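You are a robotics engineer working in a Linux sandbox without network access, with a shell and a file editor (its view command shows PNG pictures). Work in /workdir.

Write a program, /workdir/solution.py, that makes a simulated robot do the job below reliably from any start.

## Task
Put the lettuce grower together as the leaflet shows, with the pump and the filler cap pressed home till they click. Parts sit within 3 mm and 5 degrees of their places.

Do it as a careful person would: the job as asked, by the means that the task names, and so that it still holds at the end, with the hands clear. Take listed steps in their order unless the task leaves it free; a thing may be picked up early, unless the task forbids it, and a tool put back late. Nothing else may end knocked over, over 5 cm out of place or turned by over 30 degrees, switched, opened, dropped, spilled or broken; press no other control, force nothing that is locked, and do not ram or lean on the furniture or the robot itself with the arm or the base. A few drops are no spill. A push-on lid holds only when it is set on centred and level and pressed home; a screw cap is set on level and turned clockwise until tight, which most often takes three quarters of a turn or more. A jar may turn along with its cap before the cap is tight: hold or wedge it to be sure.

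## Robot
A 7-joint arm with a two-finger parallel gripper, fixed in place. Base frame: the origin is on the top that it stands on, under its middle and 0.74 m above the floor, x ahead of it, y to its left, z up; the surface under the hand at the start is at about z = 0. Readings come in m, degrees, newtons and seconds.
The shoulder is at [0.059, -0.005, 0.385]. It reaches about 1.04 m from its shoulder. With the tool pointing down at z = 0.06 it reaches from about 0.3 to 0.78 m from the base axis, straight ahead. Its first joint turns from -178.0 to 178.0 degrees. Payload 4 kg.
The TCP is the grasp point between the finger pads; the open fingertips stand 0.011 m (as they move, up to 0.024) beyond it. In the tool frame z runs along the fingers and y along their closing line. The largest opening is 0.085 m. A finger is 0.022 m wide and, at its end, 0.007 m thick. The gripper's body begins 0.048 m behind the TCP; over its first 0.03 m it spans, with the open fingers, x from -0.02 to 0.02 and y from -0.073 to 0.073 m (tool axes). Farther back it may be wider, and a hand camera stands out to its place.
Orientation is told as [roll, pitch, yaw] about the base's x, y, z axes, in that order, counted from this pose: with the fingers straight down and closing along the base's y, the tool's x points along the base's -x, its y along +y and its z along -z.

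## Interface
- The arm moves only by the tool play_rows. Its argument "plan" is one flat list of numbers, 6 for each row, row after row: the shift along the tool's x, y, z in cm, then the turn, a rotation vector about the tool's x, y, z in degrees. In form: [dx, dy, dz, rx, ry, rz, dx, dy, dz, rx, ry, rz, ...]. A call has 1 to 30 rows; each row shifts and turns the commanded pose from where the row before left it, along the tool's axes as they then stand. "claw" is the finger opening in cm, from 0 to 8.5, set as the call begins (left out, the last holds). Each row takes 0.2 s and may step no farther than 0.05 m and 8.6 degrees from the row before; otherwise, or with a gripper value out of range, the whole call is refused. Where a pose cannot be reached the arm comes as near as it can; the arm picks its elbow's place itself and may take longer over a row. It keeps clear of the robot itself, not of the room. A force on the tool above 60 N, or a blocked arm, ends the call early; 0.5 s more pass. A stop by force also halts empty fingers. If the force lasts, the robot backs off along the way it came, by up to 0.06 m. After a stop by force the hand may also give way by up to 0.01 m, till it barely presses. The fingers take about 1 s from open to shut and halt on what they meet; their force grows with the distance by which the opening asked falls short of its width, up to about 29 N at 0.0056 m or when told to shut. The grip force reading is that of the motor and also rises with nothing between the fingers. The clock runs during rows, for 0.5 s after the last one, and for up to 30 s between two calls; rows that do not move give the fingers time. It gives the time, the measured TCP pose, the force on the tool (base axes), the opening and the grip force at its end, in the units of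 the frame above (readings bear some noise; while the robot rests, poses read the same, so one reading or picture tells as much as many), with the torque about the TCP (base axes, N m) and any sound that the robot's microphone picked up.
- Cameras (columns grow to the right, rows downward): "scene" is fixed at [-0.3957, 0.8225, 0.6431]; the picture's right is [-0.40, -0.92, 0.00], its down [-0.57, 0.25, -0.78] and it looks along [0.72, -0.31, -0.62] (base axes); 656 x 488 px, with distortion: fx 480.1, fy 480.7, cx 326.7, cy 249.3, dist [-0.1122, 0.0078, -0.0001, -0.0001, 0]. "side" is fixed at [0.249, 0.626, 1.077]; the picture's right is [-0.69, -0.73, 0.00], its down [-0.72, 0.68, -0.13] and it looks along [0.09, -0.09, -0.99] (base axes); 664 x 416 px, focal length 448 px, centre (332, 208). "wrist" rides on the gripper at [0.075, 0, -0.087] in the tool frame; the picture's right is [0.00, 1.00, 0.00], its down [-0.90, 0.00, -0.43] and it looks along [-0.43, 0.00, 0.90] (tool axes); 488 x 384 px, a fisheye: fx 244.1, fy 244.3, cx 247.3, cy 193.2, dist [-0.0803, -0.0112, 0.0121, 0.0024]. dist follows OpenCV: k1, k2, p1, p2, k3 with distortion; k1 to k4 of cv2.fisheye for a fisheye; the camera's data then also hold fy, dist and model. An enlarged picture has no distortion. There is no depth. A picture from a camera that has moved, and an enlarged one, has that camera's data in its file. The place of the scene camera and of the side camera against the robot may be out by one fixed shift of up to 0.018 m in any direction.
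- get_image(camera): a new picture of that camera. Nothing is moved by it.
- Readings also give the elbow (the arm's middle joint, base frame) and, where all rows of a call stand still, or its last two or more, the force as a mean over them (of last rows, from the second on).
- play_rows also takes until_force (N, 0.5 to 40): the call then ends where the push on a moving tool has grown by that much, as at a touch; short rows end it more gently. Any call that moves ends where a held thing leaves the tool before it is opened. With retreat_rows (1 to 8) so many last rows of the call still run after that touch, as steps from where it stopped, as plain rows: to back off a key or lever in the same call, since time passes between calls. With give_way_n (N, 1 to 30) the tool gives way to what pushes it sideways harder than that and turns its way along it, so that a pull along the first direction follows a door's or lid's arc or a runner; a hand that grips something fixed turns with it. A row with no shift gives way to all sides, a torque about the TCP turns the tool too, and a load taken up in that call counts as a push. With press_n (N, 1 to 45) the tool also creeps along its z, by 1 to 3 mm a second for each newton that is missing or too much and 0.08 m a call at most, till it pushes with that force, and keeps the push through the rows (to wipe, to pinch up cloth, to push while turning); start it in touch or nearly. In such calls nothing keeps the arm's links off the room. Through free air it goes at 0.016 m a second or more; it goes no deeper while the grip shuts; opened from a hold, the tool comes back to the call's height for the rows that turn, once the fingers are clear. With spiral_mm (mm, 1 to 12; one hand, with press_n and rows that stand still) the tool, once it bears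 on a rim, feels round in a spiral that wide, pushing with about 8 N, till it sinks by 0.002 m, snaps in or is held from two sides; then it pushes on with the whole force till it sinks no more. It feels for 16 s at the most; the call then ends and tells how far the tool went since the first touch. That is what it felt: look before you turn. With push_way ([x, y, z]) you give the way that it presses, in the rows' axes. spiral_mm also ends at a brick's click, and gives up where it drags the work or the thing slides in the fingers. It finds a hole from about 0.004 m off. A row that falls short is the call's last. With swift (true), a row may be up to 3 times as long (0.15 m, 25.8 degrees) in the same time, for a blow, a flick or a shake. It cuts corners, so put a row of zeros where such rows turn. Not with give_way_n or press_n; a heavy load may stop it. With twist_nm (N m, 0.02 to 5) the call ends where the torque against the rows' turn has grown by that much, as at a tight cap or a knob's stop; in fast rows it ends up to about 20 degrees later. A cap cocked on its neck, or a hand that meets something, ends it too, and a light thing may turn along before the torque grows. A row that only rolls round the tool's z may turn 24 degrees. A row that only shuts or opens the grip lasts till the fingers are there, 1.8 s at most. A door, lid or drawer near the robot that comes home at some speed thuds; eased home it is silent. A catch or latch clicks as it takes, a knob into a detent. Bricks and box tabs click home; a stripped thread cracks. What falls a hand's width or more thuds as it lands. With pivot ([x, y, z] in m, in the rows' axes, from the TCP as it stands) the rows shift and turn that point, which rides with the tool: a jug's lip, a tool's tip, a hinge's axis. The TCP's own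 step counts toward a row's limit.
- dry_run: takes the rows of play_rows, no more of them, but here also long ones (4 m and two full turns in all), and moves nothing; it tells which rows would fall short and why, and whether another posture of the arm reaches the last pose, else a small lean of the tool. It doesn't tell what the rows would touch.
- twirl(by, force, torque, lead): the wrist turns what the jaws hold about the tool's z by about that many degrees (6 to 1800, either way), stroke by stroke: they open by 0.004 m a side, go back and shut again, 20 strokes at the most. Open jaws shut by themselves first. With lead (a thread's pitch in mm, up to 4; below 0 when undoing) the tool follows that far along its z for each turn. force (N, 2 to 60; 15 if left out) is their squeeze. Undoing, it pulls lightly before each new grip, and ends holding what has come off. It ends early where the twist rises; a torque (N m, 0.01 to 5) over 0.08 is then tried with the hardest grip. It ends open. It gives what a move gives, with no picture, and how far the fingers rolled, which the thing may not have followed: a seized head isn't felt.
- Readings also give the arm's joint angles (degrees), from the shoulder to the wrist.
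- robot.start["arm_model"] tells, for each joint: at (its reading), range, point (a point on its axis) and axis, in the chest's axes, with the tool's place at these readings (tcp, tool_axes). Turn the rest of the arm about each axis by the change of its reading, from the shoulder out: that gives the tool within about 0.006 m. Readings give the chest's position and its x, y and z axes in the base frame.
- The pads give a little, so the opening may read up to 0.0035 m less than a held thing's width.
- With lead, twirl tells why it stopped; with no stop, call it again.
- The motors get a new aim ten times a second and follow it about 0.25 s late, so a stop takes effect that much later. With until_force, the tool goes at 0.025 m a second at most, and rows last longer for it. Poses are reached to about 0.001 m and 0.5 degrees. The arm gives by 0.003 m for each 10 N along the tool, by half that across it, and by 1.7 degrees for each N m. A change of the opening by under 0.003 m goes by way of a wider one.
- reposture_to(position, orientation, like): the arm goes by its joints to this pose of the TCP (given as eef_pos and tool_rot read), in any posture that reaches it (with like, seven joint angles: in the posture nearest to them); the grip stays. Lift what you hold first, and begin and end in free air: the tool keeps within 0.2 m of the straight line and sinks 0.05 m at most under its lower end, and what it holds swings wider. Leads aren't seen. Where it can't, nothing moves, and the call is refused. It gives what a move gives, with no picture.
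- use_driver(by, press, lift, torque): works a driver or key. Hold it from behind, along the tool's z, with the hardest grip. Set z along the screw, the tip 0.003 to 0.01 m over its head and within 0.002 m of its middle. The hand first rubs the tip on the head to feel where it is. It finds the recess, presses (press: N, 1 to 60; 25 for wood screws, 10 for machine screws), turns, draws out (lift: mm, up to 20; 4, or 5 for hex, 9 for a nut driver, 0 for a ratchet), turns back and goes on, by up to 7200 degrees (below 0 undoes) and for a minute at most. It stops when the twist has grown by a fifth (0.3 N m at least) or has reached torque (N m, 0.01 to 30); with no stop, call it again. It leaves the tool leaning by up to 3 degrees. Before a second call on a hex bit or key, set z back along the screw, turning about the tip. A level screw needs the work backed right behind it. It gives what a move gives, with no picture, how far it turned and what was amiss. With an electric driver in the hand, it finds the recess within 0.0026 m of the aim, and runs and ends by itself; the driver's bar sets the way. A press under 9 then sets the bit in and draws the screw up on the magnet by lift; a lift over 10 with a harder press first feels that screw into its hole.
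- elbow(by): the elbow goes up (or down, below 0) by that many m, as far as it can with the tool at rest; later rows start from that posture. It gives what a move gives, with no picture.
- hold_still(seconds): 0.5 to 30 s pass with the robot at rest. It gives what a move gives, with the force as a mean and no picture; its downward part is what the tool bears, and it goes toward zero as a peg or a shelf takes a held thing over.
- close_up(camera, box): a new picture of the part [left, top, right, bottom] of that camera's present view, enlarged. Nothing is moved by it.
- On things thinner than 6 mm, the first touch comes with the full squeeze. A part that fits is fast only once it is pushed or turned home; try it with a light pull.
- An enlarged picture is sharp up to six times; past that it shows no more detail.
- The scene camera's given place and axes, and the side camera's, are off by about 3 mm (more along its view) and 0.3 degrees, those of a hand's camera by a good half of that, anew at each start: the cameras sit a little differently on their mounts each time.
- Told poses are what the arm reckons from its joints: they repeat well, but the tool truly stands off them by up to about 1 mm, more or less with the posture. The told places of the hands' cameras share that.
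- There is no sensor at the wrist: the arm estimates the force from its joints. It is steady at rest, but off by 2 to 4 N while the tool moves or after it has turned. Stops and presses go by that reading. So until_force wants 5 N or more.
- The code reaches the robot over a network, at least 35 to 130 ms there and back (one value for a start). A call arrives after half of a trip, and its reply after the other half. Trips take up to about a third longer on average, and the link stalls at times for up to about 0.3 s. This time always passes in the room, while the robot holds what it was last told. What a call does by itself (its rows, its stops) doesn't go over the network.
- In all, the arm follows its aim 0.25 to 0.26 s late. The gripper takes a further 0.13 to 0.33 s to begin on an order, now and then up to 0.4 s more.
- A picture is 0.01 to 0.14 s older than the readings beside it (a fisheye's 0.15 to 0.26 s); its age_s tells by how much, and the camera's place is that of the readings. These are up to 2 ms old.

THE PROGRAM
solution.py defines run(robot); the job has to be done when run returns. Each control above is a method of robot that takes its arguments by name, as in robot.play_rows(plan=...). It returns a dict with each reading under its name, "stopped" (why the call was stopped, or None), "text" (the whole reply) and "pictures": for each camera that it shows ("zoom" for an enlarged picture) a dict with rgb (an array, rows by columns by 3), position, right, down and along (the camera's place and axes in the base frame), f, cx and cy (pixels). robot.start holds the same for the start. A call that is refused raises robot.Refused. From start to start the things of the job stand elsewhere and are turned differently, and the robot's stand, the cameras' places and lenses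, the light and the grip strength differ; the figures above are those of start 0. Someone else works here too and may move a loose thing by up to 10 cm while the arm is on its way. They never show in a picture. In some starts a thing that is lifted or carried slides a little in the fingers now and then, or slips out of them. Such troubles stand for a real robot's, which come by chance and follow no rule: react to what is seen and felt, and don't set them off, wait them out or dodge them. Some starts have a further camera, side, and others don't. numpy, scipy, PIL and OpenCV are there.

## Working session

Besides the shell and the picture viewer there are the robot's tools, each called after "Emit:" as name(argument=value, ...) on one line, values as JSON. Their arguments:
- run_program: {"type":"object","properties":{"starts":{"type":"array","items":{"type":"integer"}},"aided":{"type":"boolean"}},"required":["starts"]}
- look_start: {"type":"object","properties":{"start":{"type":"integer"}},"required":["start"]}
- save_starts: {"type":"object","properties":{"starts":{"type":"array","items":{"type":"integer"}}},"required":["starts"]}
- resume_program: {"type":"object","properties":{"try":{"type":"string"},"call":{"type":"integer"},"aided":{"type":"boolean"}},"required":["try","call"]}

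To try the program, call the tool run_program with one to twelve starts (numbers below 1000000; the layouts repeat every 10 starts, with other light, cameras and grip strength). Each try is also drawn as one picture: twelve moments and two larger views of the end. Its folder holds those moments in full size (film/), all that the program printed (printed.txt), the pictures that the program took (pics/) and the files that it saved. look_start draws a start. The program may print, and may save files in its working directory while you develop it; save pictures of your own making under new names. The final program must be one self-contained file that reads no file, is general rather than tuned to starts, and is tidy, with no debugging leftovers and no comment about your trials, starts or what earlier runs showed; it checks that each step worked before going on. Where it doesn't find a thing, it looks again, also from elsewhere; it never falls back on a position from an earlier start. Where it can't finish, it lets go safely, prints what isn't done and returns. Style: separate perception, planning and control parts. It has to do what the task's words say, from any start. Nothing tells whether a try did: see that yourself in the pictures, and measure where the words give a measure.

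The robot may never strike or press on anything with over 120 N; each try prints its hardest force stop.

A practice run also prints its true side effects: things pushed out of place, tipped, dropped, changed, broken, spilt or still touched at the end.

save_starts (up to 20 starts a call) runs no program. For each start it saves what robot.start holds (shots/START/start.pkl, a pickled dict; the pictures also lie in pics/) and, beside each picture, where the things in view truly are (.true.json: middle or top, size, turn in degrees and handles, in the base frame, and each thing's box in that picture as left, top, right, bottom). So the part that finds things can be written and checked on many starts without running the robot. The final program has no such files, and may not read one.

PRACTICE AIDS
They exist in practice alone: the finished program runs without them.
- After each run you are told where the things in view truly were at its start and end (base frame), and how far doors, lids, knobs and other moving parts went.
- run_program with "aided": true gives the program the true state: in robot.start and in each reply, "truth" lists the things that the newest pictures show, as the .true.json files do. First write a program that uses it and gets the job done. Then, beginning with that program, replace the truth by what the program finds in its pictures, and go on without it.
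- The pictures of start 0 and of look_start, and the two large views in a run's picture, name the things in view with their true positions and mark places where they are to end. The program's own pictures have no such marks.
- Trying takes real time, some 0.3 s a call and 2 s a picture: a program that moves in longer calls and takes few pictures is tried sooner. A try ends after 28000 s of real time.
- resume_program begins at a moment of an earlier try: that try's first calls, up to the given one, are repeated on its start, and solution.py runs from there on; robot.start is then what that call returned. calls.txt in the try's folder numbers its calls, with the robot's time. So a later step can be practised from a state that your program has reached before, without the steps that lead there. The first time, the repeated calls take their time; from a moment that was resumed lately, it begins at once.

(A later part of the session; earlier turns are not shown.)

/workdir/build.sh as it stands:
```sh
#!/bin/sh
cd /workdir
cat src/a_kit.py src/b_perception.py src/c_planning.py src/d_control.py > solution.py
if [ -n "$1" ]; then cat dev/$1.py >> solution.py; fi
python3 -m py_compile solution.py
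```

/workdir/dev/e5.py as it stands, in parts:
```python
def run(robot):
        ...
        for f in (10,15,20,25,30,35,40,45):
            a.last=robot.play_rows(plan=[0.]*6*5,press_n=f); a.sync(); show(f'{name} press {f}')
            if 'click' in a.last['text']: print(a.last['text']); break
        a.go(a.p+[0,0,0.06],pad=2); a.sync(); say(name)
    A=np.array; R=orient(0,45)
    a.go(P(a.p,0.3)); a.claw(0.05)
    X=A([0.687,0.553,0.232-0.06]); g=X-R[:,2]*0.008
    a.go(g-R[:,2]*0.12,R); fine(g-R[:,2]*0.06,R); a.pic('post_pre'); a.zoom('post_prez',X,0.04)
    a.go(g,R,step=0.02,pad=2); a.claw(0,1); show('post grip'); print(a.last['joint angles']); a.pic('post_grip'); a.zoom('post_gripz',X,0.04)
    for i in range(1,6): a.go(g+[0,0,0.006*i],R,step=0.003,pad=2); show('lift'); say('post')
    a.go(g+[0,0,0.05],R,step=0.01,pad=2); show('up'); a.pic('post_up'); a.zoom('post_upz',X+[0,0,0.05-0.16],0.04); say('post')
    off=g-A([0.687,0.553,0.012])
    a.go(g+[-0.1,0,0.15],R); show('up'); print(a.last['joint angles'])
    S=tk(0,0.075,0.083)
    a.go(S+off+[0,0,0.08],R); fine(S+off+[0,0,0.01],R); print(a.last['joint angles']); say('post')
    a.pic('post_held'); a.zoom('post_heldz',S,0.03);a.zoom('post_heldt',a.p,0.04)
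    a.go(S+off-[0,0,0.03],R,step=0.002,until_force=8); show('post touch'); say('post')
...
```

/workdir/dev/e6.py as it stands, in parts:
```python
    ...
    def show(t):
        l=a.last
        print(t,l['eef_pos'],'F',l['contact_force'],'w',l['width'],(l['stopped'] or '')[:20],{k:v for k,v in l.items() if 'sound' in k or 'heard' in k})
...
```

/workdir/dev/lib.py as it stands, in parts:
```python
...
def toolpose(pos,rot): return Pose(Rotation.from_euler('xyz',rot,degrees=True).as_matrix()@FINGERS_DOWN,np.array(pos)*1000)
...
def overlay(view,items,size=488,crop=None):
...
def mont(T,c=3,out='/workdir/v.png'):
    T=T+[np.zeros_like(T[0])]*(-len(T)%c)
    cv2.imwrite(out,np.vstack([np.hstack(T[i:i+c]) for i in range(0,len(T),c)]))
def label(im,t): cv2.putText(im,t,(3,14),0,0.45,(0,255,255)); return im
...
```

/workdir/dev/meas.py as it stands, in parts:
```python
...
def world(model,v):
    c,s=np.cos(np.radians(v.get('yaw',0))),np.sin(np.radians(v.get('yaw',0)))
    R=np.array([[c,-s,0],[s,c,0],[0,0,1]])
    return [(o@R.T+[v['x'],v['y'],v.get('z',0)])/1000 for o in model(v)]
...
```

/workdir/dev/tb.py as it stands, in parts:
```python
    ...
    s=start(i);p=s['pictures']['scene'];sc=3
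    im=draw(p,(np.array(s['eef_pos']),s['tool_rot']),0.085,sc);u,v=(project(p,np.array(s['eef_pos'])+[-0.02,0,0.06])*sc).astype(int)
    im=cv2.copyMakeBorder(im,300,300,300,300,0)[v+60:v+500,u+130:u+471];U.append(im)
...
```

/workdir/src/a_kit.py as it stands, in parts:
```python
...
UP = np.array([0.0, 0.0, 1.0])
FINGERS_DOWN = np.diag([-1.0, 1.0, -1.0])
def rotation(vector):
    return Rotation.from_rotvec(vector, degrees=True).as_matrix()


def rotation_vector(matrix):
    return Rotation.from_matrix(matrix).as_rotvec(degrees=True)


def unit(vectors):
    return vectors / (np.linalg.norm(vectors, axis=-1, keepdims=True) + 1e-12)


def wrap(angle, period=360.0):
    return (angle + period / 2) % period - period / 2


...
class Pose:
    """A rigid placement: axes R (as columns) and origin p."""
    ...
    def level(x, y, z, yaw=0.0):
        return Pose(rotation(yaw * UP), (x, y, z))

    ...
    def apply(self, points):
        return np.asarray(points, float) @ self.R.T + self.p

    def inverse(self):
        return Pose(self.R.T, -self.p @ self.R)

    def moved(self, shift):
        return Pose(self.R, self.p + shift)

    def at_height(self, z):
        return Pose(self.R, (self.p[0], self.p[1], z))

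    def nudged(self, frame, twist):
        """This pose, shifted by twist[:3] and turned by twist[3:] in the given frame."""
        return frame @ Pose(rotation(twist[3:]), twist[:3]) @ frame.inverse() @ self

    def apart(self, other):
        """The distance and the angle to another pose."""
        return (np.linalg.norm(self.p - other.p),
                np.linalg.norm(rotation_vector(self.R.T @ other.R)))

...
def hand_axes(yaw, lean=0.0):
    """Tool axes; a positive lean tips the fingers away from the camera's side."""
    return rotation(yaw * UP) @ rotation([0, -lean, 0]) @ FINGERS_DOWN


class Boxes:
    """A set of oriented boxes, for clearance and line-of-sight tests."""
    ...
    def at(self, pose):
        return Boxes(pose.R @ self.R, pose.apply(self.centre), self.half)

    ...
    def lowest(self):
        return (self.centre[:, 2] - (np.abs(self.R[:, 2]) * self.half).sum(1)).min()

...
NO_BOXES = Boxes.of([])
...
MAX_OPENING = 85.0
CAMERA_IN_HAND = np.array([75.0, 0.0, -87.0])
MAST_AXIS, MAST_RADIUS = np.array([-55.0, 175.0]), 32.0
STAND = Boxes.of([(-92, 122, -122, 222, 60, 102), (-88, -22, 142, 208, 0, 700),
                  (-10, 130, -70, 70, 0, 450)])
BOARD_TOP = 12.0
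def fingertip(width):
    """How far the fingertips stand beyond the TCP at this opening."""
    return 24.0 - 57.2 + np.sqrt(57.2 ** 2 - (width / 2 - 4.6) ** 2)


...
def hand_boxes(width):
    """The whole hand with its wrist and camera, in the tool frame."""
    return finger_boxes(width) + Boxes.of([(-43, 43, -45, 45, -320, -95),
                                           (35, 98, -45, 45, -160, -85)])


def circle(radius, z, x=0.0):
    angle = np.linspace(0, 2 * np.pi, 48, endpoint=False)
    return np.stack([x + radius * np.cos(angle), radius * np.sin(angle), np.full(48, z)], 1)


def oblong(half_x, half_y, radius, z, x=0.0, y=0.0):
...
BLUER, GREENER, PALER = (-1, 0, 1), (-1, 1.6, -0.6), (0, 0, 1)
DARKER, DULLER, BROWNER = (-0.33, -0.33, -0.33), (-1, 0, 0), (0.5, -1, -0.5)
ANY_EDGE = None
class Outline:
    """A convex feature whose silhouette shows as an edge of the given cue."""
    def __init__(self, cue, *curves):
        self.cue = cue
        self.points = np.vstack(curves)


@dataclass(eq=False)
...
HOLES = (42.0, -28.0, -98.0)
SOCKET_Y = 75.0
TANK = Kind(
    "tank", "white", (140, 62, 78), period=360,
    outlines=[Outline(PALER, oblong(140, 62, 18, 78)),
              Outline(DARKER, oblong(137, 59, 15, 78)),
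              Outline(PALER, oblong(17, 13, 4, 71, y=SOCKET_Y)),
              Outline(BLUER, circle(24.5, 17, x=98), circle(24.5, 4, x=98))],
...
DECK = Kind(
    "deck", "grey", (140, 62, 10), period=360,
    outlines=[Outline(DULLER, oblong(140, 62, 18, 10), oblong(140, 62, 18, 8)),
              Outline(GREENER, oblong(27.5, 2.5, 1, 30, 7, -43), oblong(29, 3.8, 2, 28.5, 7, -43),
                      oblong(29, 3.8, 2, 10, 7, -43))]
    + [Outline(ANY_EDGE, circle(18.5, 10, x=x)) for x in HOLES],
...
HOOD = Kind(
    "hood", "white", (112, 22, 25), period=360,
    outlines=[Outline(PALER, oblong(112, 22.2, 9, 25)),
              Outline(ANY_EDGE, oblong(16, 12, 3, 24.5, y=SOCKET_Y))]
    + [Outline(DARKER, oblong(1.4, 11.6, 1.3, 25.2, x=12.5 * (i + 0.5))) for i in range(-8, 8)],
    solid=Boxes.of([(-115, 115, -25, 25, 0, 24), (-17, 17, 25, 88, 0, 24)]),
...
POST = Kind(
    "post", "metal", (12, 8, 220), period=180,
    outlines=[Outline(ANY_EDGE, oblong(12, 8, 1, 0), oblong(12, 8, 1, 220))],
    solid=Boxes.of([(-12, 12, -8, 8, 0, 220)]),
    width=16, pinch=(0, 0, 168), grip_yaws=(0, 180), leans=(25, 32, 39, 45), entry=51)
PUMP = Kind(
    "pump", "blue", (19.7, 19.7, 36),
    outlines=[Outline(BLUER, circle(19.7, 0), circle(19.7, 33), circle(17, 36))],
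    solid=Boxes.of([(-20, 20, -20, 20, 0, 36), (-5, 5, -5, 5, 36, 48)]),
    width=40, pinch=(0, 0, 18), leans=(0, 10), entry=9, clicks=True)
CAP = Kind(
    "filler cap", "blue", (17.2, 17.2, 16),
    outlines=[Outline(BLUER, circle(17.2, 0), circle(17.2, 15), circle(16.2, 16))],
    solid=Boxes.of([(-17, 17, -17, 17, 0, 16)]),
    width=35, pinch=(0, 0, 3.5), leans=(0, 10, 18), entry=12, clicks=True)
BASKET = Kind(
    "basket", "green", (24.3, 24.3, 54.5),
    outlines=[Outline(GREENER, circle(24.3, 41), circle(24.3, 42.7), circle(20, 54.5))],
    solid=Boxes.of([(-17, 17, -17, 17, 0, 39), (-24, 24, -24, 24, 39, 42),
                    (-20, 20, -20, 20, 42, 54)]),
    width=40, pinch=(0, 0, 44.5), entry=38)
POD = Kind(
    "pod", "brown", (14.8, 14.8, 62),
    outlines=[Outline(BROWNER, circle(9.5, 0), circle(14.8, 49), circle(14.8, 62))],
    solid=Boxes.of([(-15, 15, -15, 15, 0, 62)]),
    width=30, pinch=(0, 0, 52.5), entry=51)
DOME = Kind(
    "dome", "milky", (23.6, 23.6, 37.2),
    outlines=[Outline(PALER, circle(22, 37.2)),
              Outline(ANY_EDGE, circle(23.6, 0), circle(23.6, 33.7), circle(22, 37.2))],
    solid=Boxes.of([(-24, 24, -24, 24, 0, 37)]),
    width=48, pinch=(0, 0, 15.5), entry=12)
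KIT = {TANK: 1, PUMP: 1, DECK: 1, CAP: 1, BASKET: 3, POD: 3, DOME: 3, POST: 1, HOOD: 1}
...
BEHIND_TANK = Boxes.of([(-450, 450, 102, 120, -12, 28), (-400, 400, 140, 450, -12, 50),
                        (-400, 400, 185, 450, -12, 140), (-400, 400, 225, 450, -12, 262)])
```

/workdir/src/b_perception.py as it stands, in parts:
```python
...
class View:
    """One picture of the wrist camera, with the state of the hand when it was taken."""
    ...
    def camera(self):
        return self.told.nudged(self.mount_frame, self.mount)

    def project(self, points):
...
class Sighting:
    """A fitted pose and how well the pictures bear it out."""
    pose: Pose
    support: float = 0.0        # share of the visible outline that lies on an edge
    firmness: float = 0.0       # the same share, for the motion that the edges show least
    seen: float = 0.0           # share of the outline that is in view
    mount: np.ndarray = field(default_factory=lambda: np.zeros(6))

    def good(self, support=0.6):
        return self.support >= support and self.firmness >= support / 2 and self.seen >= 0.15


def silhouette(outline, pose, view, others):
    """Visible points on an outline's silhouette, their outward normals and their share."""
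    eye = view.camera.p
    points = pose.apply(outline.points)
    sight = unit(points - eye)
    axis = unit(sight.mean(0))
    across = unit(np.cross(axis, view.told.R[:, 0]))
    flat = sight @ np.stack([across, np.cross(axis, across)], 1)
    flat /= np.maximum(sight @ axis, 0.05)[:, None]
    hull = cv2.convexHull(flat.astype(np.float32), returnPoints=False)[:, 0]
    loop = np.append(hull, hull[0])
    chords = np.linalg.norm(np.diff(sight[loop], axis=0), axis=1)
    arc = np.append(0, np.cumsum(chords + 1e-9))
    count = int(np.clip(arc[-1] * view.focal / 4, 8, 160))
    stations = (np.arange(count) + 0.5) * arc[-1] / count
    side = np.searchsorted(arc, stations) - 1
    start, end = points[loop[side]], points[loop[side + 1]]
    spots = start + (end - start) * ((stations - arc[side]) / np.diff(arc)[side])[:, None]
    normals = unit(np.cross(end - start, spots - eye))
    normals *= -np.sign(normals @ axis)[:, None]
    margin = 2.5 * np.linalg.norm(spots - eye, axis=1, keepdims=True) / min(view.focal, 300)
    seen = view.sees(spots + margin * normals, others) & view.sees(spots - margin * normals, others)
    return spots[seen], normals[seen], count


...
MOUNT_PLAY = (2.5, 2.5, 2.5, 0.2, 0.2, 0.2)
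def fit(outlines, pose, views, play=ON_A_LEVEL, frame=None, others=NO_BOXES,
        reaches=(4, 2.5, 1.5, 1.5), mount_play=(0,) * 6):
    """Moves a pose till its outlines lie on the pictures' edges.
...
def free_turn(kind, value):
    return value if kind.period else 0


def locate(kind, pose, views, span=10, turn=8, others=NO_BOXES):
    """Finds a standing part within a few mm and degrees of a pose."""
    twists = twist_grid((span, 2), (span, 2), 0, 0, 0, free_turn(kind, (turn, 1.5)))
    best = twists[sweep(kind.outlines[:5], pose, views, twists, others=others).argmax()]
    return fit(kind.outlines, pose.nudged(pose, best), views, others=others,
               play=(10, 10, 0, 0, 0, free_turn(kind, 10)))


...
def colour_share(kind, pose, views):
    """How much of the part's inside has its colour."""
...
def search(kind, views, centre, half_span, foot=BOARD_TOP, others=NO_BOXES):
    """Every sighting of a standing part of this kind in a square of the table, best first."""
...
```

View /workdir/v.png

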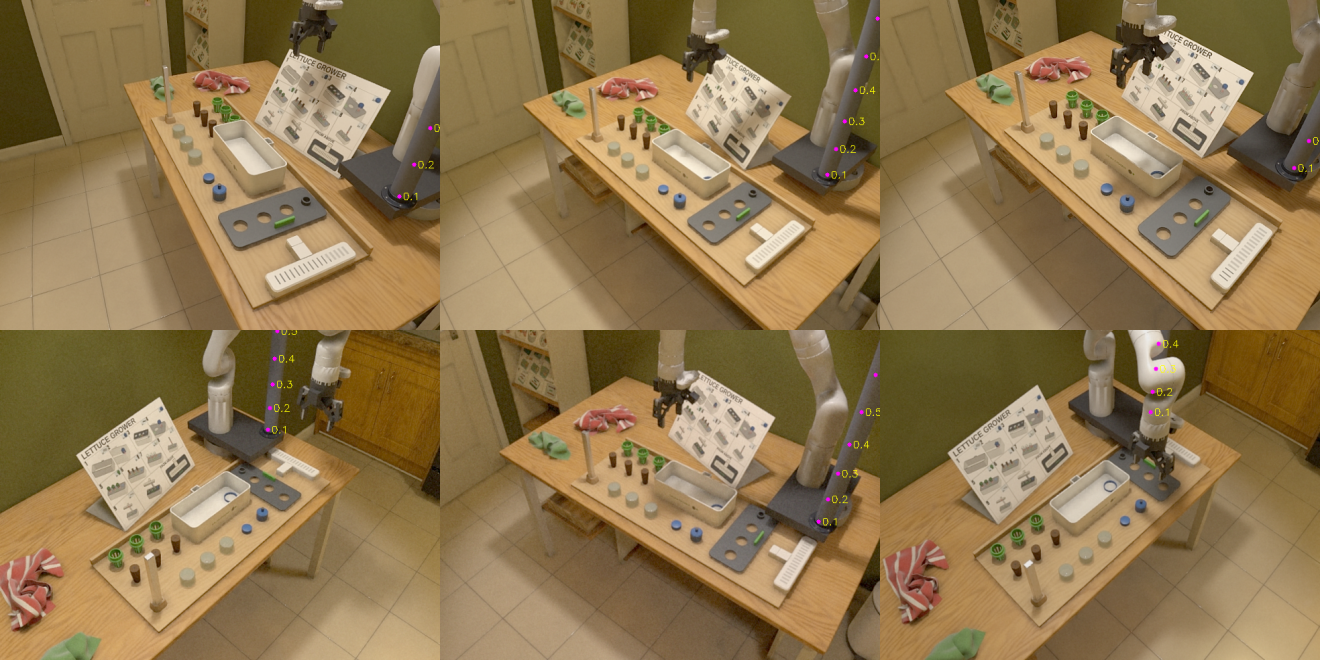

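```bash
cd /workdir; sed -i 's/(-88, -22, 142, 208, 0, 700)/(-88, -22, 142, 208, 0, 1200)/' src/a_kit.py
cat > src/c_planning.py <<'E'

# =============================================================================
# Planning
# =============================================================================

class Mishap(Exception):
    """A step did not go as planned; the part has to be looked for and tried again."""


SHOULDER = np.array([60.0, 0.0, 385.0])
JOINT_COMFORT = np.array([(-165, 165), (-115, 115), (-100, 100), (22, 139),
                          (-160, 160), (-110, 110), (-152, 152)])
SWIVELS = (-20, -40, 0, -60, 20)
CRUISE_HEIGHT = 350.0


def azimuth(point):
    return np.degrees(np.arctan2(point[1] - SHOULDER[1], point[0] - SHOULDER[0]))


def radius(point):
    return np.linalg.norm(point[:2] - SHOULDER[:2])


def polar(angle, distance, z):
    return np.array([SHOULDER[0] + distance * np.cos(np.radians(angle)),
                     SHOULDER[1] + distance * np.sin(np.radians(angle)), z])


class Kinematics:
    """The arm's joints, from the model that the robot gives at the start."""

    def __init__(self, start):
        model = start["arm_model"]
        chest = Pose(np.transpose(start["chest axes"]), 1000 * np.array(start["chest position"]))
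        self.home = np.array(model["at"])
        self.points = chest.apply(1000 * np.array(model["point"]))
        self.axes = unit(np.array(model["axis"]) @ chest.R.T)
        self.tool = chest @ Pose(Rotation.from_matrix(np.transpose(model["tool_axes"])).as_matrix(),
                                 1000 * np.array(model["tcp"]))

    def forward(self, joints):
        """The tool's pose and each joint's point and axis."""
        R, p, points, axes = np.eye(3), np.zeros(3), [], []
        for point, axis, turn in zip(self.points, self.axes,
                                     rotation(self.axes * (joints - self.home)[:, None])):
            points.append(R @ point + p)
            axes.append(R @ axis)
            R, p = R @ turn, p + R @ (point - turn @ point)
        return Pose(R, p) @ self.tool, np.array(points), np.array(axes)

    def posture(self, goal, swivel, seed=None):
        """Joint angles for a pose with the third joint at swivel; None if it is a strain."""
        if np.linalg.norm(goal.p - 310 * goal.R[:, 2] - SHOULDER) > 730:
            return None
        if seed is None:
            seed = [azimuth(goal.p) + 0.6 * swivel, 35, 0, 90, 0, 55,
                    wrap(90 + goal.yaw - azimuth(goal.p) - swivel)]
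        joints = np.array(seed, float)
        joints[2] = swivel
        for _ in range(40):
            tool, points, axes = self.forward(joints)
            error = np.append(goal.p - tool.p, 300 * np.radians(rotation_vector(goal.R @ tool.R.T)))
            if np.linalg.norm(error) < 0.5:
                joints = wrap(joints)
                return joints if self.comfortable(joints, points) else None
            jacobian = np.vstack([np.cross(axes, tool.p - points).T, 300 * axes.T])
            jacobian[:, 2] = 0
            step = jacobian.T @ np.linalg.solve(jacobian @ jacobian.T + 100 * np.eye(6), error)
            joints += np.degrees(step) * min(1, 0.4 / np.abs(step).max())
        return None

    @staticmethod
    def comfortable(joints, points):
        links = np.vstack([np.linspace(points[a], points[b], 12) for a, b in ((1, 3), (3, 5), (5, 6))])
        off_mast = np.linalg.norm(links[:, :2] - MAST_AXIS, axis=1).min() - MAST_RADIUS
        return (off_mast > 72 and abs(joints[5]) > 10
                and ((joints > JOINT_COMFORT[:, 0]) & (joints < JOINT_COMFORT[:, 1])).all())

    def follows(self, poses, swivel):
        """Whether the arm can pass through the poses without a jump of its joints."""
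        joints = None
        for pose in poses:
            previous, joints = joints, self.posture(pose, swivel, joints)
            if joints is None or (previous is not None and np.abs(joints - previous).max() > 90):
                return False
        return True


@dataclass(eq=False)
class Part:
    """A part of the kit, where it was last seen and where it belongs on the tank."""
    kind: Kind
    pose: Pose = None
    seat: Pose = None
    fitted: bool = False


def leaflet_steps():
    """Each part's kind and its seat in the tank's frame, in the leaflet's order."""
    steps = [(PUMP, (98, 0, 8)), (DECK, (0, 0, 70)), (CAP, (105, 0, 82))]
    for kind, z in ((BASKET, 42), (POD, 46), (DOME, 85)):
        steps += [(kind, (x, 0, z)) for x in HOLES]
    steps += [(POST, (0, SOCKET_Y, 20)), (HOOD, (0, 0, 219))]
    return [(kind, Pose(p=place)) for kind, place in steps]


class World:
    """What is known about the tank and the parts."""

    def __init__(self):
        self.tank = None
        self.parts = []

    def loose(self, kind=None):
        return [part for part in self.parts if not part.fitted and kind in (None, part.kind)]

    def has_fitted(self, kind):
        return any(part.fitted and part.kind is kind for part in self.parts)

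    def move_tank(self, pose):
        for part in self.parts:
            if part.fitted:
                part.pose = pose @ self.tank.inverse() @ part.pose
        self.tank = pose

    def solids(self, *without):
        """The boxes of the tank and of every part but those named."""
        boxes = TANK.solid.at(self.tank) if self.tank else NO_BOXES
        for part in self.parts:
            if part not in without:
                boxes += part.kind.solid.at(part.pose)
        return boxes

    def obstacles(self, *without):
        return STAND + BEHIND_TANK.at(self.tank) + self.solids(*without)


@dataclass(eq=False)
class Handling:
    """How a part is to be taken and set down."""
    grip: Pose              # the tool in the part's frame
    place_yaw: float        # the tool's yaw at the part's place
    swivel: float


def opening_for(kind):
    return min(MAX_OPENING, kind.width + 24)


def grip_on(kind, yaw, lean):
    """The tool's pose in the frame of a standing part."""
    axes = hand_axes(yaw, lean)
    corner = 0 if kind is POST else 7 * abs(np.sin(np.radians(lean)))
    pinch = np.array(kind.pinch) + (4 + corner) * UP
    return Pose(axes, pinch - (fingertip(kind.width) - 4) * axes[:, 2])


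def turned_to(pose, yaw, grip):
    """A round part's pose, spun about its own axis so that the tool has this yaw."""
    return pose @ Pose.level(0, 0, 0, yaw - (pose @ grip).yaw)


def approach_gap(hand, tool, obstacles):
    """The hand's least clearance on its way straight down to a pose."""
    return min(hand.at(tool.moved(rise * UP)).gap(obstacles, 12) for rise in (0, 30, 70))


def choose_handling(kinematics, world, part, seat, tool, swivel):
    """The grip that leaves most room, and strains the arm least, at both ends of a part's way."""
    kind, obstacles = part.kind, world.obstacles(part)
    taking, leaving = hand_boxes(opening_for(kind)), hand_boxes(kind.width + 10)
    spins = np.arange(-180, 180, 15)
    options = []
    for rank, lean in enumerate(kind.leans):
        grips = [grip_on(kind, yaw, lean) for yaw in kind.grip_yaws or spins - part.pose.yaw]
        picks = [(grip, approach_gap(taking, part.pose @ grip, obstacles)) for grip in grips]
        if kind.period:
            ends = [(grip, gap, seat @ Pose.level(0, 0, 0, turn) @ grip)
                    for grip, gap in picks for turn in np.arange(0, 360, kind.period)]
            ends = [(*end, approach_gap(leaving, end[2], obstacles)) for end in ends]
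        else:
            places = [seat @ grip_on(kind, yaw, lean) for yaw in spins]
            places = [(place, approach_gap(leaving, place, obstacles)) for place in places]
            ends = [(*pick, *place) for pick in picks for place in places]
        for grip, pick_gap, place, place_gap in ends:
            if min(pick_gap, place_gap) > -1:
                pick = part.pose @ grip
                cost = (24 - pick_gap - place_gap + 4 * rank
                        + 0.08 * abs(wrap(place.yaw - pick.yaw))
                        + 0.03 * abs(wrap(pick.yaw - tool.yaw))
                        + 0.06 * abs(wrap(place.yaw - world.tank.yaw - 180)))
                options.append((cost, grip, pick, place))
    verdicts = {}

    def reachable(pose, top, swivel):
        key = (*pose.p.round(), *pose.R.round(2).flat, swivel)
        if key not in verdicts:
            verdicts[key] = kinematics.follows([pose, pose.at_height(top)], swivel)
        return verdicts[key]

    for _, grip, pick, place in sorted(options, key=lambda option: option[0]):
        top = max(150 + grip.p[2], place.p[2] + kind.entry + 25)
        for choice in (swivel, *SWIVELS):
            if reachable(pick, min(top, 170 + grip.p[2]), choice) and reachable(place, top, choice):
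                return Handling(grip, place.yaw, choice)
    raise Mishap(f"no grip on the {kind.name} is free and within reach")


def arc(start, goal, turn):
    """Poses from start to goal on a curve round the robot, with the tool turning by turn."""
    sweep_angle = wrap(azimuth(goal.p) - azimuth(start.p))
    rest = rotation_vector(start.R.T @ rotation(-turn * UP) @ goal.R)
    count = int(max(1, np.linalg.norm(goal.p - start.p) / 25, abs(turn) / 8, np.linalg.norm(rest) / 6))
    return [Pose(rotation(t * turn * UP) @ start.R @ rotation(t * rest),
                 polar(azimuth(start.p) + t * sweep_angle,
                       (1 - t) * radius(start.p) + t * radius(goal.p),
                       (1 - t) * start.p[2] + t * goal.p[2]))
            for t in np.linspace(0, 1, count + 1)]


def way_out(start, body, obstacles):
    """The poses that take a body, if need be, from under something to where it can rise."""
    above = obstacles.centre[:, 2] - obstacles.half[:, 2] > body.at(start).lowest() + 25
    roofs = Boxes(obstacles.R[above], obstacles.centre[above], obstacles.half[above])

    def headroom(pose):
        return min(body.at(pose.moved(rise * UP)).gap(roofs, 12) for rise in range(15, 121, 15))

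    if headroom(start) > min(3, body.at(start).gap(roofs, 12) - 1):
        return [start]
    lifted = start.moved(8 * UP)
    for distance, angle in itertools.product(range(20, 161, 15), range(0, 360, 30)):
        way = rotation(angle * UP)[:, 0]
        if headroom(lifted.moved(distance * way)) >= 10 and all(
                body.at(lifted.moved(step * way)).gap(obstacles, 12) > 2
                for step in range(10, distance + 1, 10)):
            return [start, lifted, lifted.moved(distance * way)]
    return [start]


def plan_route(kinematics, start, goal, body, obstacles, swivel):
    """Legs of a path: up, across at the lowest height that is clear, and down."""
    exits = way_out(start, body, obstacles)
    start = exits[-1]
    hand_turns = [wrap(90 + pose.yaw - azimuth(pose.p) - swivel) for pose in (start, goal)]
    turn = hand_turns[1] - hand_turns[0] + wrap(azimuth(goal.p) - azimuth(start.p))
    across = arc(start.at_height(0), goal.at_height(0), turn)
    for z in np.arange(max(start.p[2], goal.p[2]), 520, 12):
        poses = [pose.at_height(z) for pose in across]
        if all(body.at(pose).lowest() > BOARD_TOP + 15 and body.at(pose).gap(obstacles, 15) >= 12
               for pose in poses):
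            if kinematics.follows(poses[::3] + poses[-1:], swivel):
                return [[pose] for pose in exits[1:]] + [poses[:1], poses[1:], [goal]]
            break
    return None


def station_near(goal, reach=470.0):
    """A pose high over everything, well within reach, on the way to a goal."""
    return Pose(goal.R, polar(azimuth(goal.p), reach, max(CRUISE_HEIGHT, goal.p[2])))


def viewpoint(target, yaw, height):
    """A pose, fingers down, from which the wrist camera has a target in mid-picture."""
    axes = hand_axes(yaw)
    ahead = 0.3 * (height - CAMERA_IN_HAND[2] - target[2]) - CAMERA_IN_HAND[0]
    return Pose(axes, np.append(target[:2], height) + ahead * axes[:, 0])

E
cat > src/d_control.py <<'E'

# =============================================================================
# Control
# =============================================================================

class Arm:
    """Moves the arm and the fingers, and keeps the robot's latest readings."""

    def __init__(self, robot):
        self.robot = robot
        self.kinematics = Kinematics(robot.start)
        self.reply = robot.start
        self.aim = self.tool
        self.clicked = False

    @property
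    def tool(self):
        turn = Rotation.from_euler("xyz", self.reply["tool_rot"], degrees=True).as_matrix()
        return Pose(turn @ FINGERS_DOWN, 1000 * np.array(self.reply["eef_pos"]))

    @property
    def width(self):
        return 1000 * self.reply["width"]

    @property
    def swivel(self):
        return self.reply["joint angles"][2]

    def play(self, rows, **options):
        """Plays rows; tells whether all of them ran."""
        for first in range(0, len(rows), 30):
            plan = [round(float(value), 5) for row in rows[first:first + 30] for value in row]
            self.reply = self.robot.play_rows(plan=plan, **options)
            self.clicked |= any(word in str(self.reply.get("heard")) for word in ("snap", "click"))
            if self.reply["stopped"]:
                self.aim = self.tool
                return False
        return True

    def rows_to(self, goal, step):
        shift, turn = goal.p - self.aim.p, rotation_vector(self.aim.R.T @ goal.R)
        count = int(np.ceil(max(np.linalg.norm(shift) / step, np.linalg.norm(turn) / 8.4) - 1e-3))
        rows = [[*(shift @ self.aim.R @ rotation(turn * i / count) / (10 * count)), *(turn / count)]
                for i in range(count)]
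        self.aim = goal
        return rows

    def follow(self, legs, step=45.0, **options):
        """Passes through the poses of each leg, with a short rest after each leg."""
        rows = []
        for leg in legs:
            moves = [row for pose in leg for row in self.rows_to(pose, step)]
            rows += moves + [[0] * 6] * bool(moves)
        return self.play(rows + [[0] * 6], **options)

    def settle(self, goal):
        """Brings the tool to a near pose as exactly as it can."""
        for _ in range(3):
            self.aim = self.tool
            distance, angle = self.aim.apart(goal)
            if distance < 0.35 and angle < 0.25:
                break
            if not self.follow([[goal]], step=20):
                return False
        return True

    def feel_to(self, goal, force, step=2.0):
        """Creeps to a pose; tells whether it got there without meeting anything."""
        return self.play(self.rows_to(goal, step) + [[0] * 6], until_force=force)

    def set_fingers(self, width):
        self.play([[0] * 6], claw=float(np.clip(width, 0, MAX_OPENING)) / 10)

    def reposture(self, goal, joints):
        angles = Rotation.from_matrix(goal.R @ FINGERS_DOWN).as_euler("xyz", degrees=True)
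        try:
            self.reply = self.robot.reposture_to(position=(goal.p / 1000).tolist(),
                                                 orientation=angles.tolist(), like=joints.tolist())
        except self.robot.Refused as refusal:
            raise Mishap(f"the arm cannot change its posture: {refusal}") from None
        self.play([[0] * 6])
        self.aim = self.tool


class Eye:
    """Takes pictures with the wrist camera."""

    def __init__(self, arm):
        self.arm = arm
        self.mount = np.zeros(6)

    def view_of(self, picture):
        return View(picture, self.arm.tool, self.arm.width, self.mount)

    def look(self):
        return self.view_of(self.arm.robot.get_image(camera="wrist")["pictures"]["wrist"])

    def zoom(self, view, points):
        """An enlarged picture of the points and what lies round them."""
        pixels, size = view.project(points), np.array(view.rgb.shape[1::-1])
        half = np.clip(0.6 * np.ptp(pixels, axis=0).max() + 8, 40, 150)
        centre = np.clip((pixels.min(0) + pixels.max(0)) / 2, half, size - half)
        box = [int(value) for value in (*(centre - half), *(centre + half))]
        return self.view_of(self.arm.robot.close_up(camera="wrist", box=box)["pictures"]["zoom"])


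class Job:
    """Puts the grower together, part by part, checking each step."""

    def __init__(self, robot):
        self.arm = Arm(robot)
        self.eye = Eye(self.arm)
        self.world = World()
        self.held = None        # the part in the fingers
        self.in_hand = None     # its pose in the tool frame

    # ---- getting about ------------------------------------------------------

    def body(self, width):
        hand = hand_boxes(width)
        return hand + self.held.kind.solid.at(self.in_hand) if self.held else hand

    def check_hold(self):
        if self.held and abs(self.arm.width - self.held.kind.width) > 6:
            raise Mishap(f"the {self.held.kind.name} has left the fingers")

    def route_to(self, goal, width):
        return plan_route(self.arm.kinematics, self.arm.aim, goal, self.body(width),
                          self.world.obstacles(self.held), self.arm.swivel)

    def follow(self, legs, **options):
        arrived = self.arm.follow(legs, step=30 if self.held else 45, **options)
        self.check_hold()
        if not arrived or self.arm.tool.apart(legs[-1][-1])[0] > 12:
            self.arm.aim = self.arm.tool
            raise Mishap(f"the arm stopped short: {self.arm.reply['stopped']}")

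    def rise(self):
        """Takes the hand up to cruising height, drawing it in where the arm is stretched."""
        start = self.arm.aim
        if start.p[2] < CRUISE_HEIGHT - 5:
            top = start
            while top.p[2] < CRUISE_HEIGHT and self.arm.kinematics.posture(
                    top.moved(20 * UP), self.arm.swivel) is not None:
                top = top.moved(20 * UP)
            self.follow([[top], [station_near(start, np.clip(radius(start.p), 330, 600))]])

    def fly_to(self, goal, swivel=None):
        """Goes by the joints, high over everything, to a pose at cruising height or above."""
        for choice in SWIVELS if swivel is None else (swivel, *SWIVELS):
            joints = self.arm.kinematics.posture(goal, choice)
            if joints is not None:
                self.rise()
                self.arm.reposture(goal, joints)
                self.check_hold()
                return True
        return False

    def travel(self, goal, width=None, swivel=None):
        """Goes to a pose by a clear path, by way of a station if the posture has to change."""
        options = {} if width is None else {"claw": width / 10}
        width = max(self.arm.width, width or 0)
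        same_posture = swivel is None or abs(swivel - self.arm.swivel) < 8
        legs = self.route_to(goal, width) if same_posture else None
        if legs is None and any(self.fly_to(station_near(goal, reach), swivel) for reach in (470, 560, 400)):
            legs = self.route_to(goal, width)
        if legs is None:
            raise Mishap("there is no clear path")
        self.follow(legs, **options)

    # ---- finding things -----------------------------------------------------

    def look_at(self, target, yaws, height=CRUISE_HEIGHT):
        """A picture of a spot from the first of the yaws at which the arm can get near it."""
        for pull, yaw in itertools.product((0, 60, 120, 200), yaws):
            goal = viewpoint(target, yaw, height)
            reach = np.clip(radius(goal.p), 250 + pull, 700 - pull)
            if self.fly_to(Pose(goal.R, polar(azimuth(goal.p), reach, height))):
                return self.eye.look()
        return self.eye.look()

    def find_tank(self):
        """Looks about, farther and farther from where the hand is, till the tank shows."""
        ahead = azimuth(self.arm.tool.p)
        angles = sorted(range(-120, 121, 40), key=lambda angle: abs(wrap(angle - ahead)))
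        for angle in (None, *angles):
            view = (self.eye.look() if angle is None
                    else self.look_at(polar(angle, 480, 0), [angle - 90, angle], 430))
            found = search(TANK, [view], view.camera.p, 520)
            if found and found[0].good(0.45):
                self.world.tank = found[0].pose
                return
        raise Mishap("the tank is nowhere to be seen")

    def calibrate(self):
        """Learns how the camera sits on the hand by seeing the tank from several sides."""
        centre = self.world.tank.apply((0, 0, TANK.size[2]))
        views = [self.look_at(centre, [azimuth(centre) + turn]) for turn in (-200, -120, -40, 35)]
        rough = locate(TANK, self.world.tank, views[:1])
        sighting = fit(TANK.outlines, rough.pose, views, reaches=(6, 4, 2.5, 1.5, 1.5),
                       mount_play=MOUNT_PLAY)
        note("calibrate", sighting, views, TANK.outlines)
        if not sighting.good(0.5):
            raise Mishap("the tank does not show clearly")
        self.eye.mount += sighting.mount
        self.world.tank = sighting.pose
        return views

    def survey(self, views=()):
        """Finds the loose parts on the board to both sides of the tank."""
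        views, tank = list(views), self.world.tank
        for along, turn in ((-300, -70), (-300, 20), (280, -110)):
            spot = tank.apply((along, -60, 0))
            views.append(self.look_at(spot, [azimuth(spot) + turn, azimuth(spot) - 90]))
        self.world.parts = [part for part in self.world.parts if part.fitted]
        for kind in (DECK, HOOD, CAP, PUMP, BASKET, POD, DOME, POST):
            wanted = KIT[kind] - sum(part.kind is kind for part in self.world.parts)
            found = search(kind, views, tank.apply((0, -60, 0)), 540) if wanted else []
            found = [s for s in found if s.seen > 0.2 and colour_share(kind, s.pose, views) > 0.3
                     and kind.solid.at(s.pose).gap(self.world.solids()) > -6
                     and -330 < tank.inverse().apply(s.pose.p)[1] < 150]
            for sighting in found[:wanted]:
                note("survey " + kind.name, sighting, views, kind.outlines)
                self.world.parts.append(Part(kind, sighting.pose))

    def refind(self, part, view):
        """Updates a loose part's pose from a close picture; tells how far it was off."""
        kind, others = part.kind, self.world.solids(part)
        views = [view]
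        sighting = locate(kind, part.pose, views, others=others)
        note("refind " + kind.name, sighting, views, kind.outlines)
        if not (sighting.good(0.5) and colour_share(kind, sighting.pose, views) > 0.3):
            found = [s for s in search(kind, views, part.pose.p, 160, others=others)
                     if s.good(0.5) and colour_share(kind, s.pose, views) > 0.3
                     and kind.solid.at(s.pose).gap(others) > -6]
            if not found:
                raise Mishap(f"the {kind.name} is not where it was")
            sighting = min(found, key=lambda s: s.pose.apart(part.pose)[0])
            note("moved " + kind.name, sighting, views, kind.outlines)
        distance, angle = sighting.pose.apart(part.pose)
        part.pose = sighting.pose
        return max(distance, angle)

    def refind_tank(self, view):
        """Updates the tank's pose from its rim or, once that is covered, from the deck."""
        deck = next((part for part in self.world.parts if part.fitted and part.kind is DECK), None)
        kind, pose = (DECK, deck.pose) if deck else (TANK, self.world.tank)
        others = self.held.kind.solid.at(view.tool @ self.in_hand) if self.held else NO_BOXES
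        for part in self.world.parts:
            if part.fitted and part is not deck:
                others += part.kind.solid.at(part.pose)
        sighting = fit(kind.outlines, pose, [view], play=(2, 2, 0, 0, 0, 1), others=others)
        note("base " + kind.name, sighting, [view], kind.outlines, others)
        if not sighting.good(0.5):
            raise Mishap("the tank is not where it was")
        self.world.move_tank(sighting.pose @ pose.inverse() @ self.world.tank)

    def check_in_hand(self, view):
        """Updates the held part's pose in the fingers."""
        kind = self.held.kind
        pose = view.tool @ self.in_hand
        pads = view.tool @ Pose(p=(0, 0, fingertip(kind.width) - 8))
        if kind in (DECK, HOOD):
            views = [view]
        elif kind is POST:
            views = [view, self.eye.zoom(view, pose.apply(oblong(25, 25, 1, 0)))]
        else:
            views = [self.eye.zoom(view, pose.apply(kind.outlines[-1].points))]
        sighting = fit(kind.outlines, pose, views, play=(3, 1, 3, 0.5, 3, 0.5), frame=pads)
        note("held " + kind.name, sighting, views, kind.outlines, was=pose)
        if sighting.good(0.5):
            self.in_hand = view.tool.inverse() @ sighting.pose

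    # ---- handling parts -----------------------------------------------------

    def pick(self, part, seat):
        """Takes hold of a part, looking again on the way in case it has been moved."""
        kind, arm = part.kind, self.arm
        for _ in range(5):
            handling = choose_handling(arm.kinematics, self.world, part, seat, arm.aim, arm.swivel)
            hover = (part.pose @ handling.grip).moved((75 if kind is POST else 60) * UP)
            self.travel(hover, opening_for(kind), handling.swivel)
            if self.refind(part, self.eye.look()) > 8:
                continue
            goal = part.pose @ handling.grip
            arm.settle(goal.at_height(hover.p[2]))
            if arm.feel_to(goal, force=9, step=5):
                arm.play([[0] * 6])
                if self.refind(part, self.eye.look()) < 3:
                    break
            note("descent", arm.reply["stopped"])
            self.follow([[arm.tool.at_height(hover.p[2])]])
        else:
            raise Mishap(f"the fingers cannot get round the {kind.name}")
        arm.set_fingers(0)
        self.held, self.in_hand = part, arm.tool.inverse() @ part.pose
        self.in_hand.p[1] = handling.grip.inverse().p[1]
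        self.check_hold()
        return handling

    def seated_tool(self, seat, place_yaw):
        """The tool's pose at which the held part is in its seat."""
        kind, grip = self.held.kind, self.in_hand.inverse()
        if not kind.period:
            return turned_to(seat, place_yaw, grip) @ grip
        return min((seat @ Pose.level(0, 0, 0, turn) @ grip for turn in np.arange(0, 360, kind.period)),
                   key=lambda tool: abs(wrap(tool.yaw - place_yaw)))

    def seat_of(self, part):
        if part.kind is HOOD:
            post = next(p for p in self.world.parts if p.kind is POST)
            top = post.pose.apply((0, 0, POST.size[2]))
            seat = self.world.tank @ part.seat
            return seat.moved((top - seat.apply((0, SOCKET_Y, 0))) * (1, 1, 0))
        return self.world.tank @ part.seat

    def insert(self, part, place_yaw):
        """Carries the held part over its seat, lines it up and lowers it till it is home."""
        kind, arm = part.kind, self.arm
        rise = (kind.entry + 16) * UP
        if kind is DECK:
            goal = self.seated_tool(self.seat_of(part), place_yaw).moved(rise + 20 * UP)
            self.travel(goal.moved(self.world.tank.R @ (0, -125, 0)))
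            self.refind_tank(self.eye.look())
        self.travel(self.seated_tool(self.seat_of(part), place_yaw).moved(rise))
        for attempt in range(4):
            view = self.eye.look()
            self.check_in_hand(view)
            if kind is not DECK:
                self.refind_tank(view)
            goal = self.seated_tool(self.seat_of(part), place_yaw)
            arm.settle(goal.moved(rise))
            self.check_hold()
            arm.clicked = False
            arm.feel_to(goal.moved(-5 * UP), force=13 if kind.clicks else 7)
            self.check_hold()
            proud = arm.tool.p[2] - goal.p[2]
            note("insert", f"proud {proud:.1f} F {arm.reply['contact_force']} click {arm.clicked}")
            if proud < 3.5:
                return
            self.follow([[arm.tool.at_height(goal.p[2] + rise[2])]])
        raise Mishap(f"the {kind.name} does not go into its place")

    def let_go(self):
        part, arm = self.held, self.arm
        part.pose = arm.tool @ self.in_hand
        self.held = None
        arm.set_fingers(part.kind.width + 10)
        self.follow([[arm.aim.moved((75 if part.kind is POST else 60) * UP)]])

    def verify(self, part):
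        kind, seat = part.kind, self.seat_of(part)
        view = self.eye.look()
        if kind is HOOD:
            seat = seat.nudged(seat @ Pose(p=(0, SOCKET_Y, 0)), (0, 0, 0, 3.5, 0, 0))
        sighting = fit(kind.outlines, seat, [view], play=(3, 3, 3, 2, 2, free_turn(kind, 2)))
        note("verify " + kind.name, sighting, [view], kind.outlines, was=seat)
        part.pose, part.fitted = seat, True
        if kind is POST:
            spot = seat.apply((0, 0, 220))
            views = [self.look_at(spot, [self.world.tank.yaw + turn]) for turn in (90, 180, -90)]
            top = [Outline(ANY_EDGE, oblong(11.5, 7.5, 1, 220))]
            views = [self.eye.zoom(views[-1], seat.apply(top[0].points))] + views
            sighting = fit(top, seat, views, play=(4, 4, 2, 0, 0, 2), frame=seat.moved(220 * UP))
            note("top", sighting, views, top, was=seat)
            part.pose = sighting.pose

    def fit_part(self, kind, seat):
        parts = self.world.loose(kind)
        if not parts:
            raise Mishap(f"no loose {kind.name} is to be seen")
        part = min(parts, key=lambda p: p.pose.apart(self.world.tank)[0])
        part.seat = seat
        handling = self.pick(part, self.seat_of(part))
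        self.insert(part, handling.place_yaw)
        self.let_go()
        self.verify(part)

    def run(self):
        try:
            self.find_tank()
            self.survey(self.calibrate())
            for kind, seat in leaflet_steps():
                self.fit_part(kind, seat)
            self.rise()
        except Mishap as mishap:
            print("Not done:", mishap)
            note("mishap", str(mishap))


def run(robot):
    Job(robot).run()
E
cat > dev/shim.py <<'E'


# ---- development shim ----
import pickle, traceback, time as _time
REC = dict(calls=[], notes=[])
_STATE = dict(truth={}, job=None)


class _Recorder:
    def __init__(self, robot):
        self._r = robot; self.start = robot.start; self.Refused = robot.Refused
        REC['start'] = self._slim(robot.start)

    def _slim(self, r):
        r = dict(r)
        if 'pictures' in r:
            r['pictures'] = {k: {**p, 'rgb': cv2.imencode('.png', np.ascontiguousarray(p['rgb']), [cv2.IMWRITE_PNG_COMPRESSION, 1])[1]} for k, p in r['pictures'].items()}
        return r

    def __getattr__(self, name):
        def call(**kw):
            r = getattr(self._r, name)(**kw)
            for p in (r.get('pictures') or {}).values(): p['call'] = len(REC['calls'])
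            if r.get('truth') and r.get('pictures'): _STATE['truth'] = r['truth']
            REC['calls'].append((name, kw, self._slim(r)))
            if r.get('heard') or (r.get('stopped') and 'until_force' not in kw):
                note('event', f"{name} heard={r.get('heard')} stopped={str(r.get('stopped'))[:120]} w={r.get('width')} at={r.get('eef_pos')}")
            return r
        return call


def note(tag, s=None, views=(), outlines=None, others=NO_BOXES, was=None):
    d = dict(tag=tag, call=len(REC['calls']), truth=_STATE['truth'])
    if isinstance(s, Sighting):
        box = lambda b: (b.R, b.centre, b.half)
        d.update(pose=(s.pose.R, s.pose.p), q=(s.support, s.firmness, s.seen), mount=_STATE['job'].eye.mount.copy(), dmount=s.mount,
                 views=[(v.picture.get('call'), v.tool.R, v.tool.p) for v in views], outlines=[(o.cue, o.points) for o in outlines], others=box(others),
                 was=None if was is None else (was.R, was.p))
    else:
        d['text'] = str(s)
    REC['notes'].append(d)


def run(robot):
    job = _STATE['job'] = Job(_Recorder(robot))
    try:
        job.run()
    except Exception:
        print(traceback.format_exc()[-900:])
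    finally:
        REC['end'] = robot.get_image(camera='scene').get('truth')
        pickle.dump(REC, open('rec.pkl', 'wb'))
E
cat >> dev/lib.py <<'E'
NAMES={'tank':'grower tank','pump':'water pump','deck':'grow deck','filler cap':'filler cap','basket':'net basket','pod':'seed pod','dome':'clear dome','post':'lamp post','hood':'lamp hood'}
CENTRE={'tank':(0,13,39),'pump':(0,0,24),'deck':(0,0,15),'filler cap':(0,0,8),'basket':(0,0,27.5),'pod':(0,0,31),'dome':(0,0,19),'post':(0,0,110),'hood':(0,31,12.3)}
KINDS={k.name:k for k in KIT}
class Rec:
    def __init__(s,run):
        import glob
        s.dir=sorted(glob.glob(f'/workdir/runs/{run}*'))[0]; s.d=pickle.load(open(s.dir+'/rec.pkl','rb')); s.calls=s.d['calls']; s.notes=s.d['notes']
    def reply(s,i):
        r=dict(s.calls[i][2] if i is not None else s.d['start'])
        if r.get('pictures'): r['pictures']={k:{**p,'rgb':cv2.imdecode(p['rgb'],1)} for k,p in r['pictures'].items()}
        return r
    def view(s,i,mount=None):
        r=s.reply(i); p=list(r['pictures'].values())[0]; p['call']=i
        j=i
        while j>=0 and 'eef_pos' not in s.calls[j][2]: j-=1
        q=s.calls[j][2] if j>=0 else s.d['start']
        return View(p,toolpose(q['eef_pos'],q['tool_rot']),q['width']*1000,s.mount() if mount is None else mount)
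    def mount(s): return [n['mount'] for n in s.notes if 'mount' in n][-1].copy()
    def views(s,n): return [s.view(v[0],n['mount']+n['dmount']) for v in n['views']]
def kind_of(tag): return next((k for k in NAMES if tag.endswith(k)),None)
def true_err(name,pose,truth):
    c=pose.apply(CENTRE[name]); L=[t for t in truth or [] if t['name']==NAMES[name]]
    if not L: return None
    t=min(L,key=lambda t:np.linalg.norm(np.array(t['centre'])*1000-c))
    return c-np.array(t['centre'])*1000,wrap(pose.yaw-t['yaw'],KINDS[name].period) if KINDS[name].period else 0,t['tilt']
def line(n):
    if 'text' in n: return f"{n['call']:4d} {n['tag']}: {n['text']}"
    P=Pose(*n['pose']); o=f"{n['call']:4d} {n['tag']:17s} s{n['q'][0]:.2f} f{n['q'][1]:.2f} v{n['q'][2]:.2f}"
    k=kind_of(n['tag']); e=true_err(k,P,n['truth']) if k else None
    o+=f" err {e[0]} y{e[1]:.1f} tilt {P.tilt:.1f}/{e[2]}" if e else f" at {P.p} y{P.yaw:.1f}"
    if n['was']: o+=f" d {P.p-n['was'][1]}"
    if n['dmount'].any(): o+=f" m {np.array2string(n['dmount'],precision=2)}"
    return o
def picture(r,n,vi=0,size=340):
    v=r.views(n)[vi]; outs=[Outline(c,p) for c,p in n['outlines']]; P=Pose(*n['pose'])
    pts=P.apply(np.vstack([o.points for o in outs])); R=np.ptp(pts,axis=0).max()
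    crop=(pts.mean(0),R*0.9) if v.fisheye and R<100 else None
    return label(overlay(v,[(outs,P,Boxes(*n['others']))],size,crop),f"{n['call']} {n['tag']} {n['q'][0]:.2f}")
E
cat > dev/show.py <<'E'
from lib import *
import re
r=Rec(sys.argv[1]); pat=sys.argv[2] if len(sys.argv)>2 else '.'
N=[n for n in r.notes if re.search(pat,f"{n['call']} {n['tag']}")]
for n in N: print(line(n))
if len(sys.argv)>3:
    c=int(sys.argv[3]); mont([picture(r,n,vi,min(680,1380//c)) for n in N if 'pose' in n for vi in (range(len(n['views'])) if len(sys.argv)>4 else [0])],c)
print('calls',len(r.calls),'time',[c[2].get('time_s') for c in r.calls if c[2].get('time_s')][-1])
E
python3 - <<'E'
import re
s=open('/workdir/src/a_kit.py').read()
s=s.replace("""    outlines=[Outline(BLUER, circle(19.7, 0), circle(19.7, 33), circle(17, 36))],""","""    outlines=[Outline(BLUER, circle(19.7, 31), circle(19.7, 33), circle(17, 36)),
              Outline(DULLER, circle(19.7, 0), circle(19.7, 33), circle(17, 36))],""")
s=s.replace("""        self.points = np.vstack(curves)
""","""        self.points = np.vstack(curves)
        self.breadth = np.ptp(self.points, axis=0)[:2].min()
""")
open('/workdir/src/a_kit.py','w').write(s)
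s=open('/workdir/src/b_perception.py').read()
s=s.replace("""    sight = unit(points - eye)
    axis""","""    if outline.breadth * view.focal < 3 * np.linalg.norm(points[0] - eye):
        return points[:0], points[:0], 0
    sight = unit(points - eye)
    axis""")
open('/workdir/src/b_perception.py','w').write(s)
E
./build.sh shim
```

```text
(no output)
```

Emit:
run_program(starts=[0], aided=true)

```text
start 0: the program ran to its end; ended at 86 s after 24 calls; force stops 0; side effects: none; picture: runs/012_start0/film.png
truly, at the start (base frame, m): grow deck middle [0.088, 0.448, 0.027], turned -90.0 degrees; net basket middle [0.522, 0.353, 0.04], turned -180.0 degrees; seed pod middle [0.517, 0.443, 0.043], turned -180.0 degrees; clear dome middle [0.402, 0.553, 0.031], turned -180.0 degrees; net basket middle [0.602, 0.353, 0.04], turned -180.0 degrees; seed pod middle [0.597, 0.443, 0.043], turned -180.0 degrees; clear dome middle [0.487, 0.553, 0.031], turned -180.0 degrees; net basket middle [0.682, 0.353, 0.04], turned -180.0 degrees; seed pod middle [0.677, 0.443, 0.043], turned -180.0 degrees; clear dome middle [0.572, 0.553, 0.031], turned -180.0 degrees; lamp post middle [0.687, 0.553, 0.122], turned -180.0 degrees; lamp hood middle [-0.062, 0.453, 0.024], turned -90.0 degrees; water pump middle [0.217, 0.548, 0.036], turned -180.0 degrees; filler cap middle [0.297, 0.548, 0.02], turned -180.0 degrees; grower leaflet middle [0.371, 0.114, 0.133], turned -169.0 degrees; grower tank middle [0.322, 0.395, 0.051], turned -180.0 degrees
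truly, at the end (base frame, m): grow deck middle [0.088, 0.448, 0.027], turned -90.0 degrees; net basket middle [0.522, 0.353, 0.04], turned -180.0 degrees; seed pod middle [0.517, 0.443, 0.043], turned -180.0 degrees; clear dome middle [0.402, 0.553, 0.031], turned -180.0 degrees; net basket middle [0.602, 0.353, 0.04], turned -180.0 degrees; seed pod middle [0.597, 0.443, 0.043], turned -180.0 degrees; clear dome middle [0.487, 0.553, 0.031], turned -180.0 degrees; net basket middle [0.682, 0.353, 0.04], turned -180.0 degrees; seed pod middle [0.677, 0.443, 0.043], turned -180.0 degrees; clear dome middle [0.572, 0.553, 0.031], turned -180.0 degrees; lamp post middle [0.687, 0.553, 0.122], turned -180.0 degrees; lamp hood middle [-0.062, 0.453, 0.024], turned -90.0 degrees; water pump middle [0.217, 0.548, 0.036], turned -180.0 degrees; filler cap middle [0.297, 0.548, 0.02], turned -180.0 degrees
Not done: no grip on the pump is free and within reach
```

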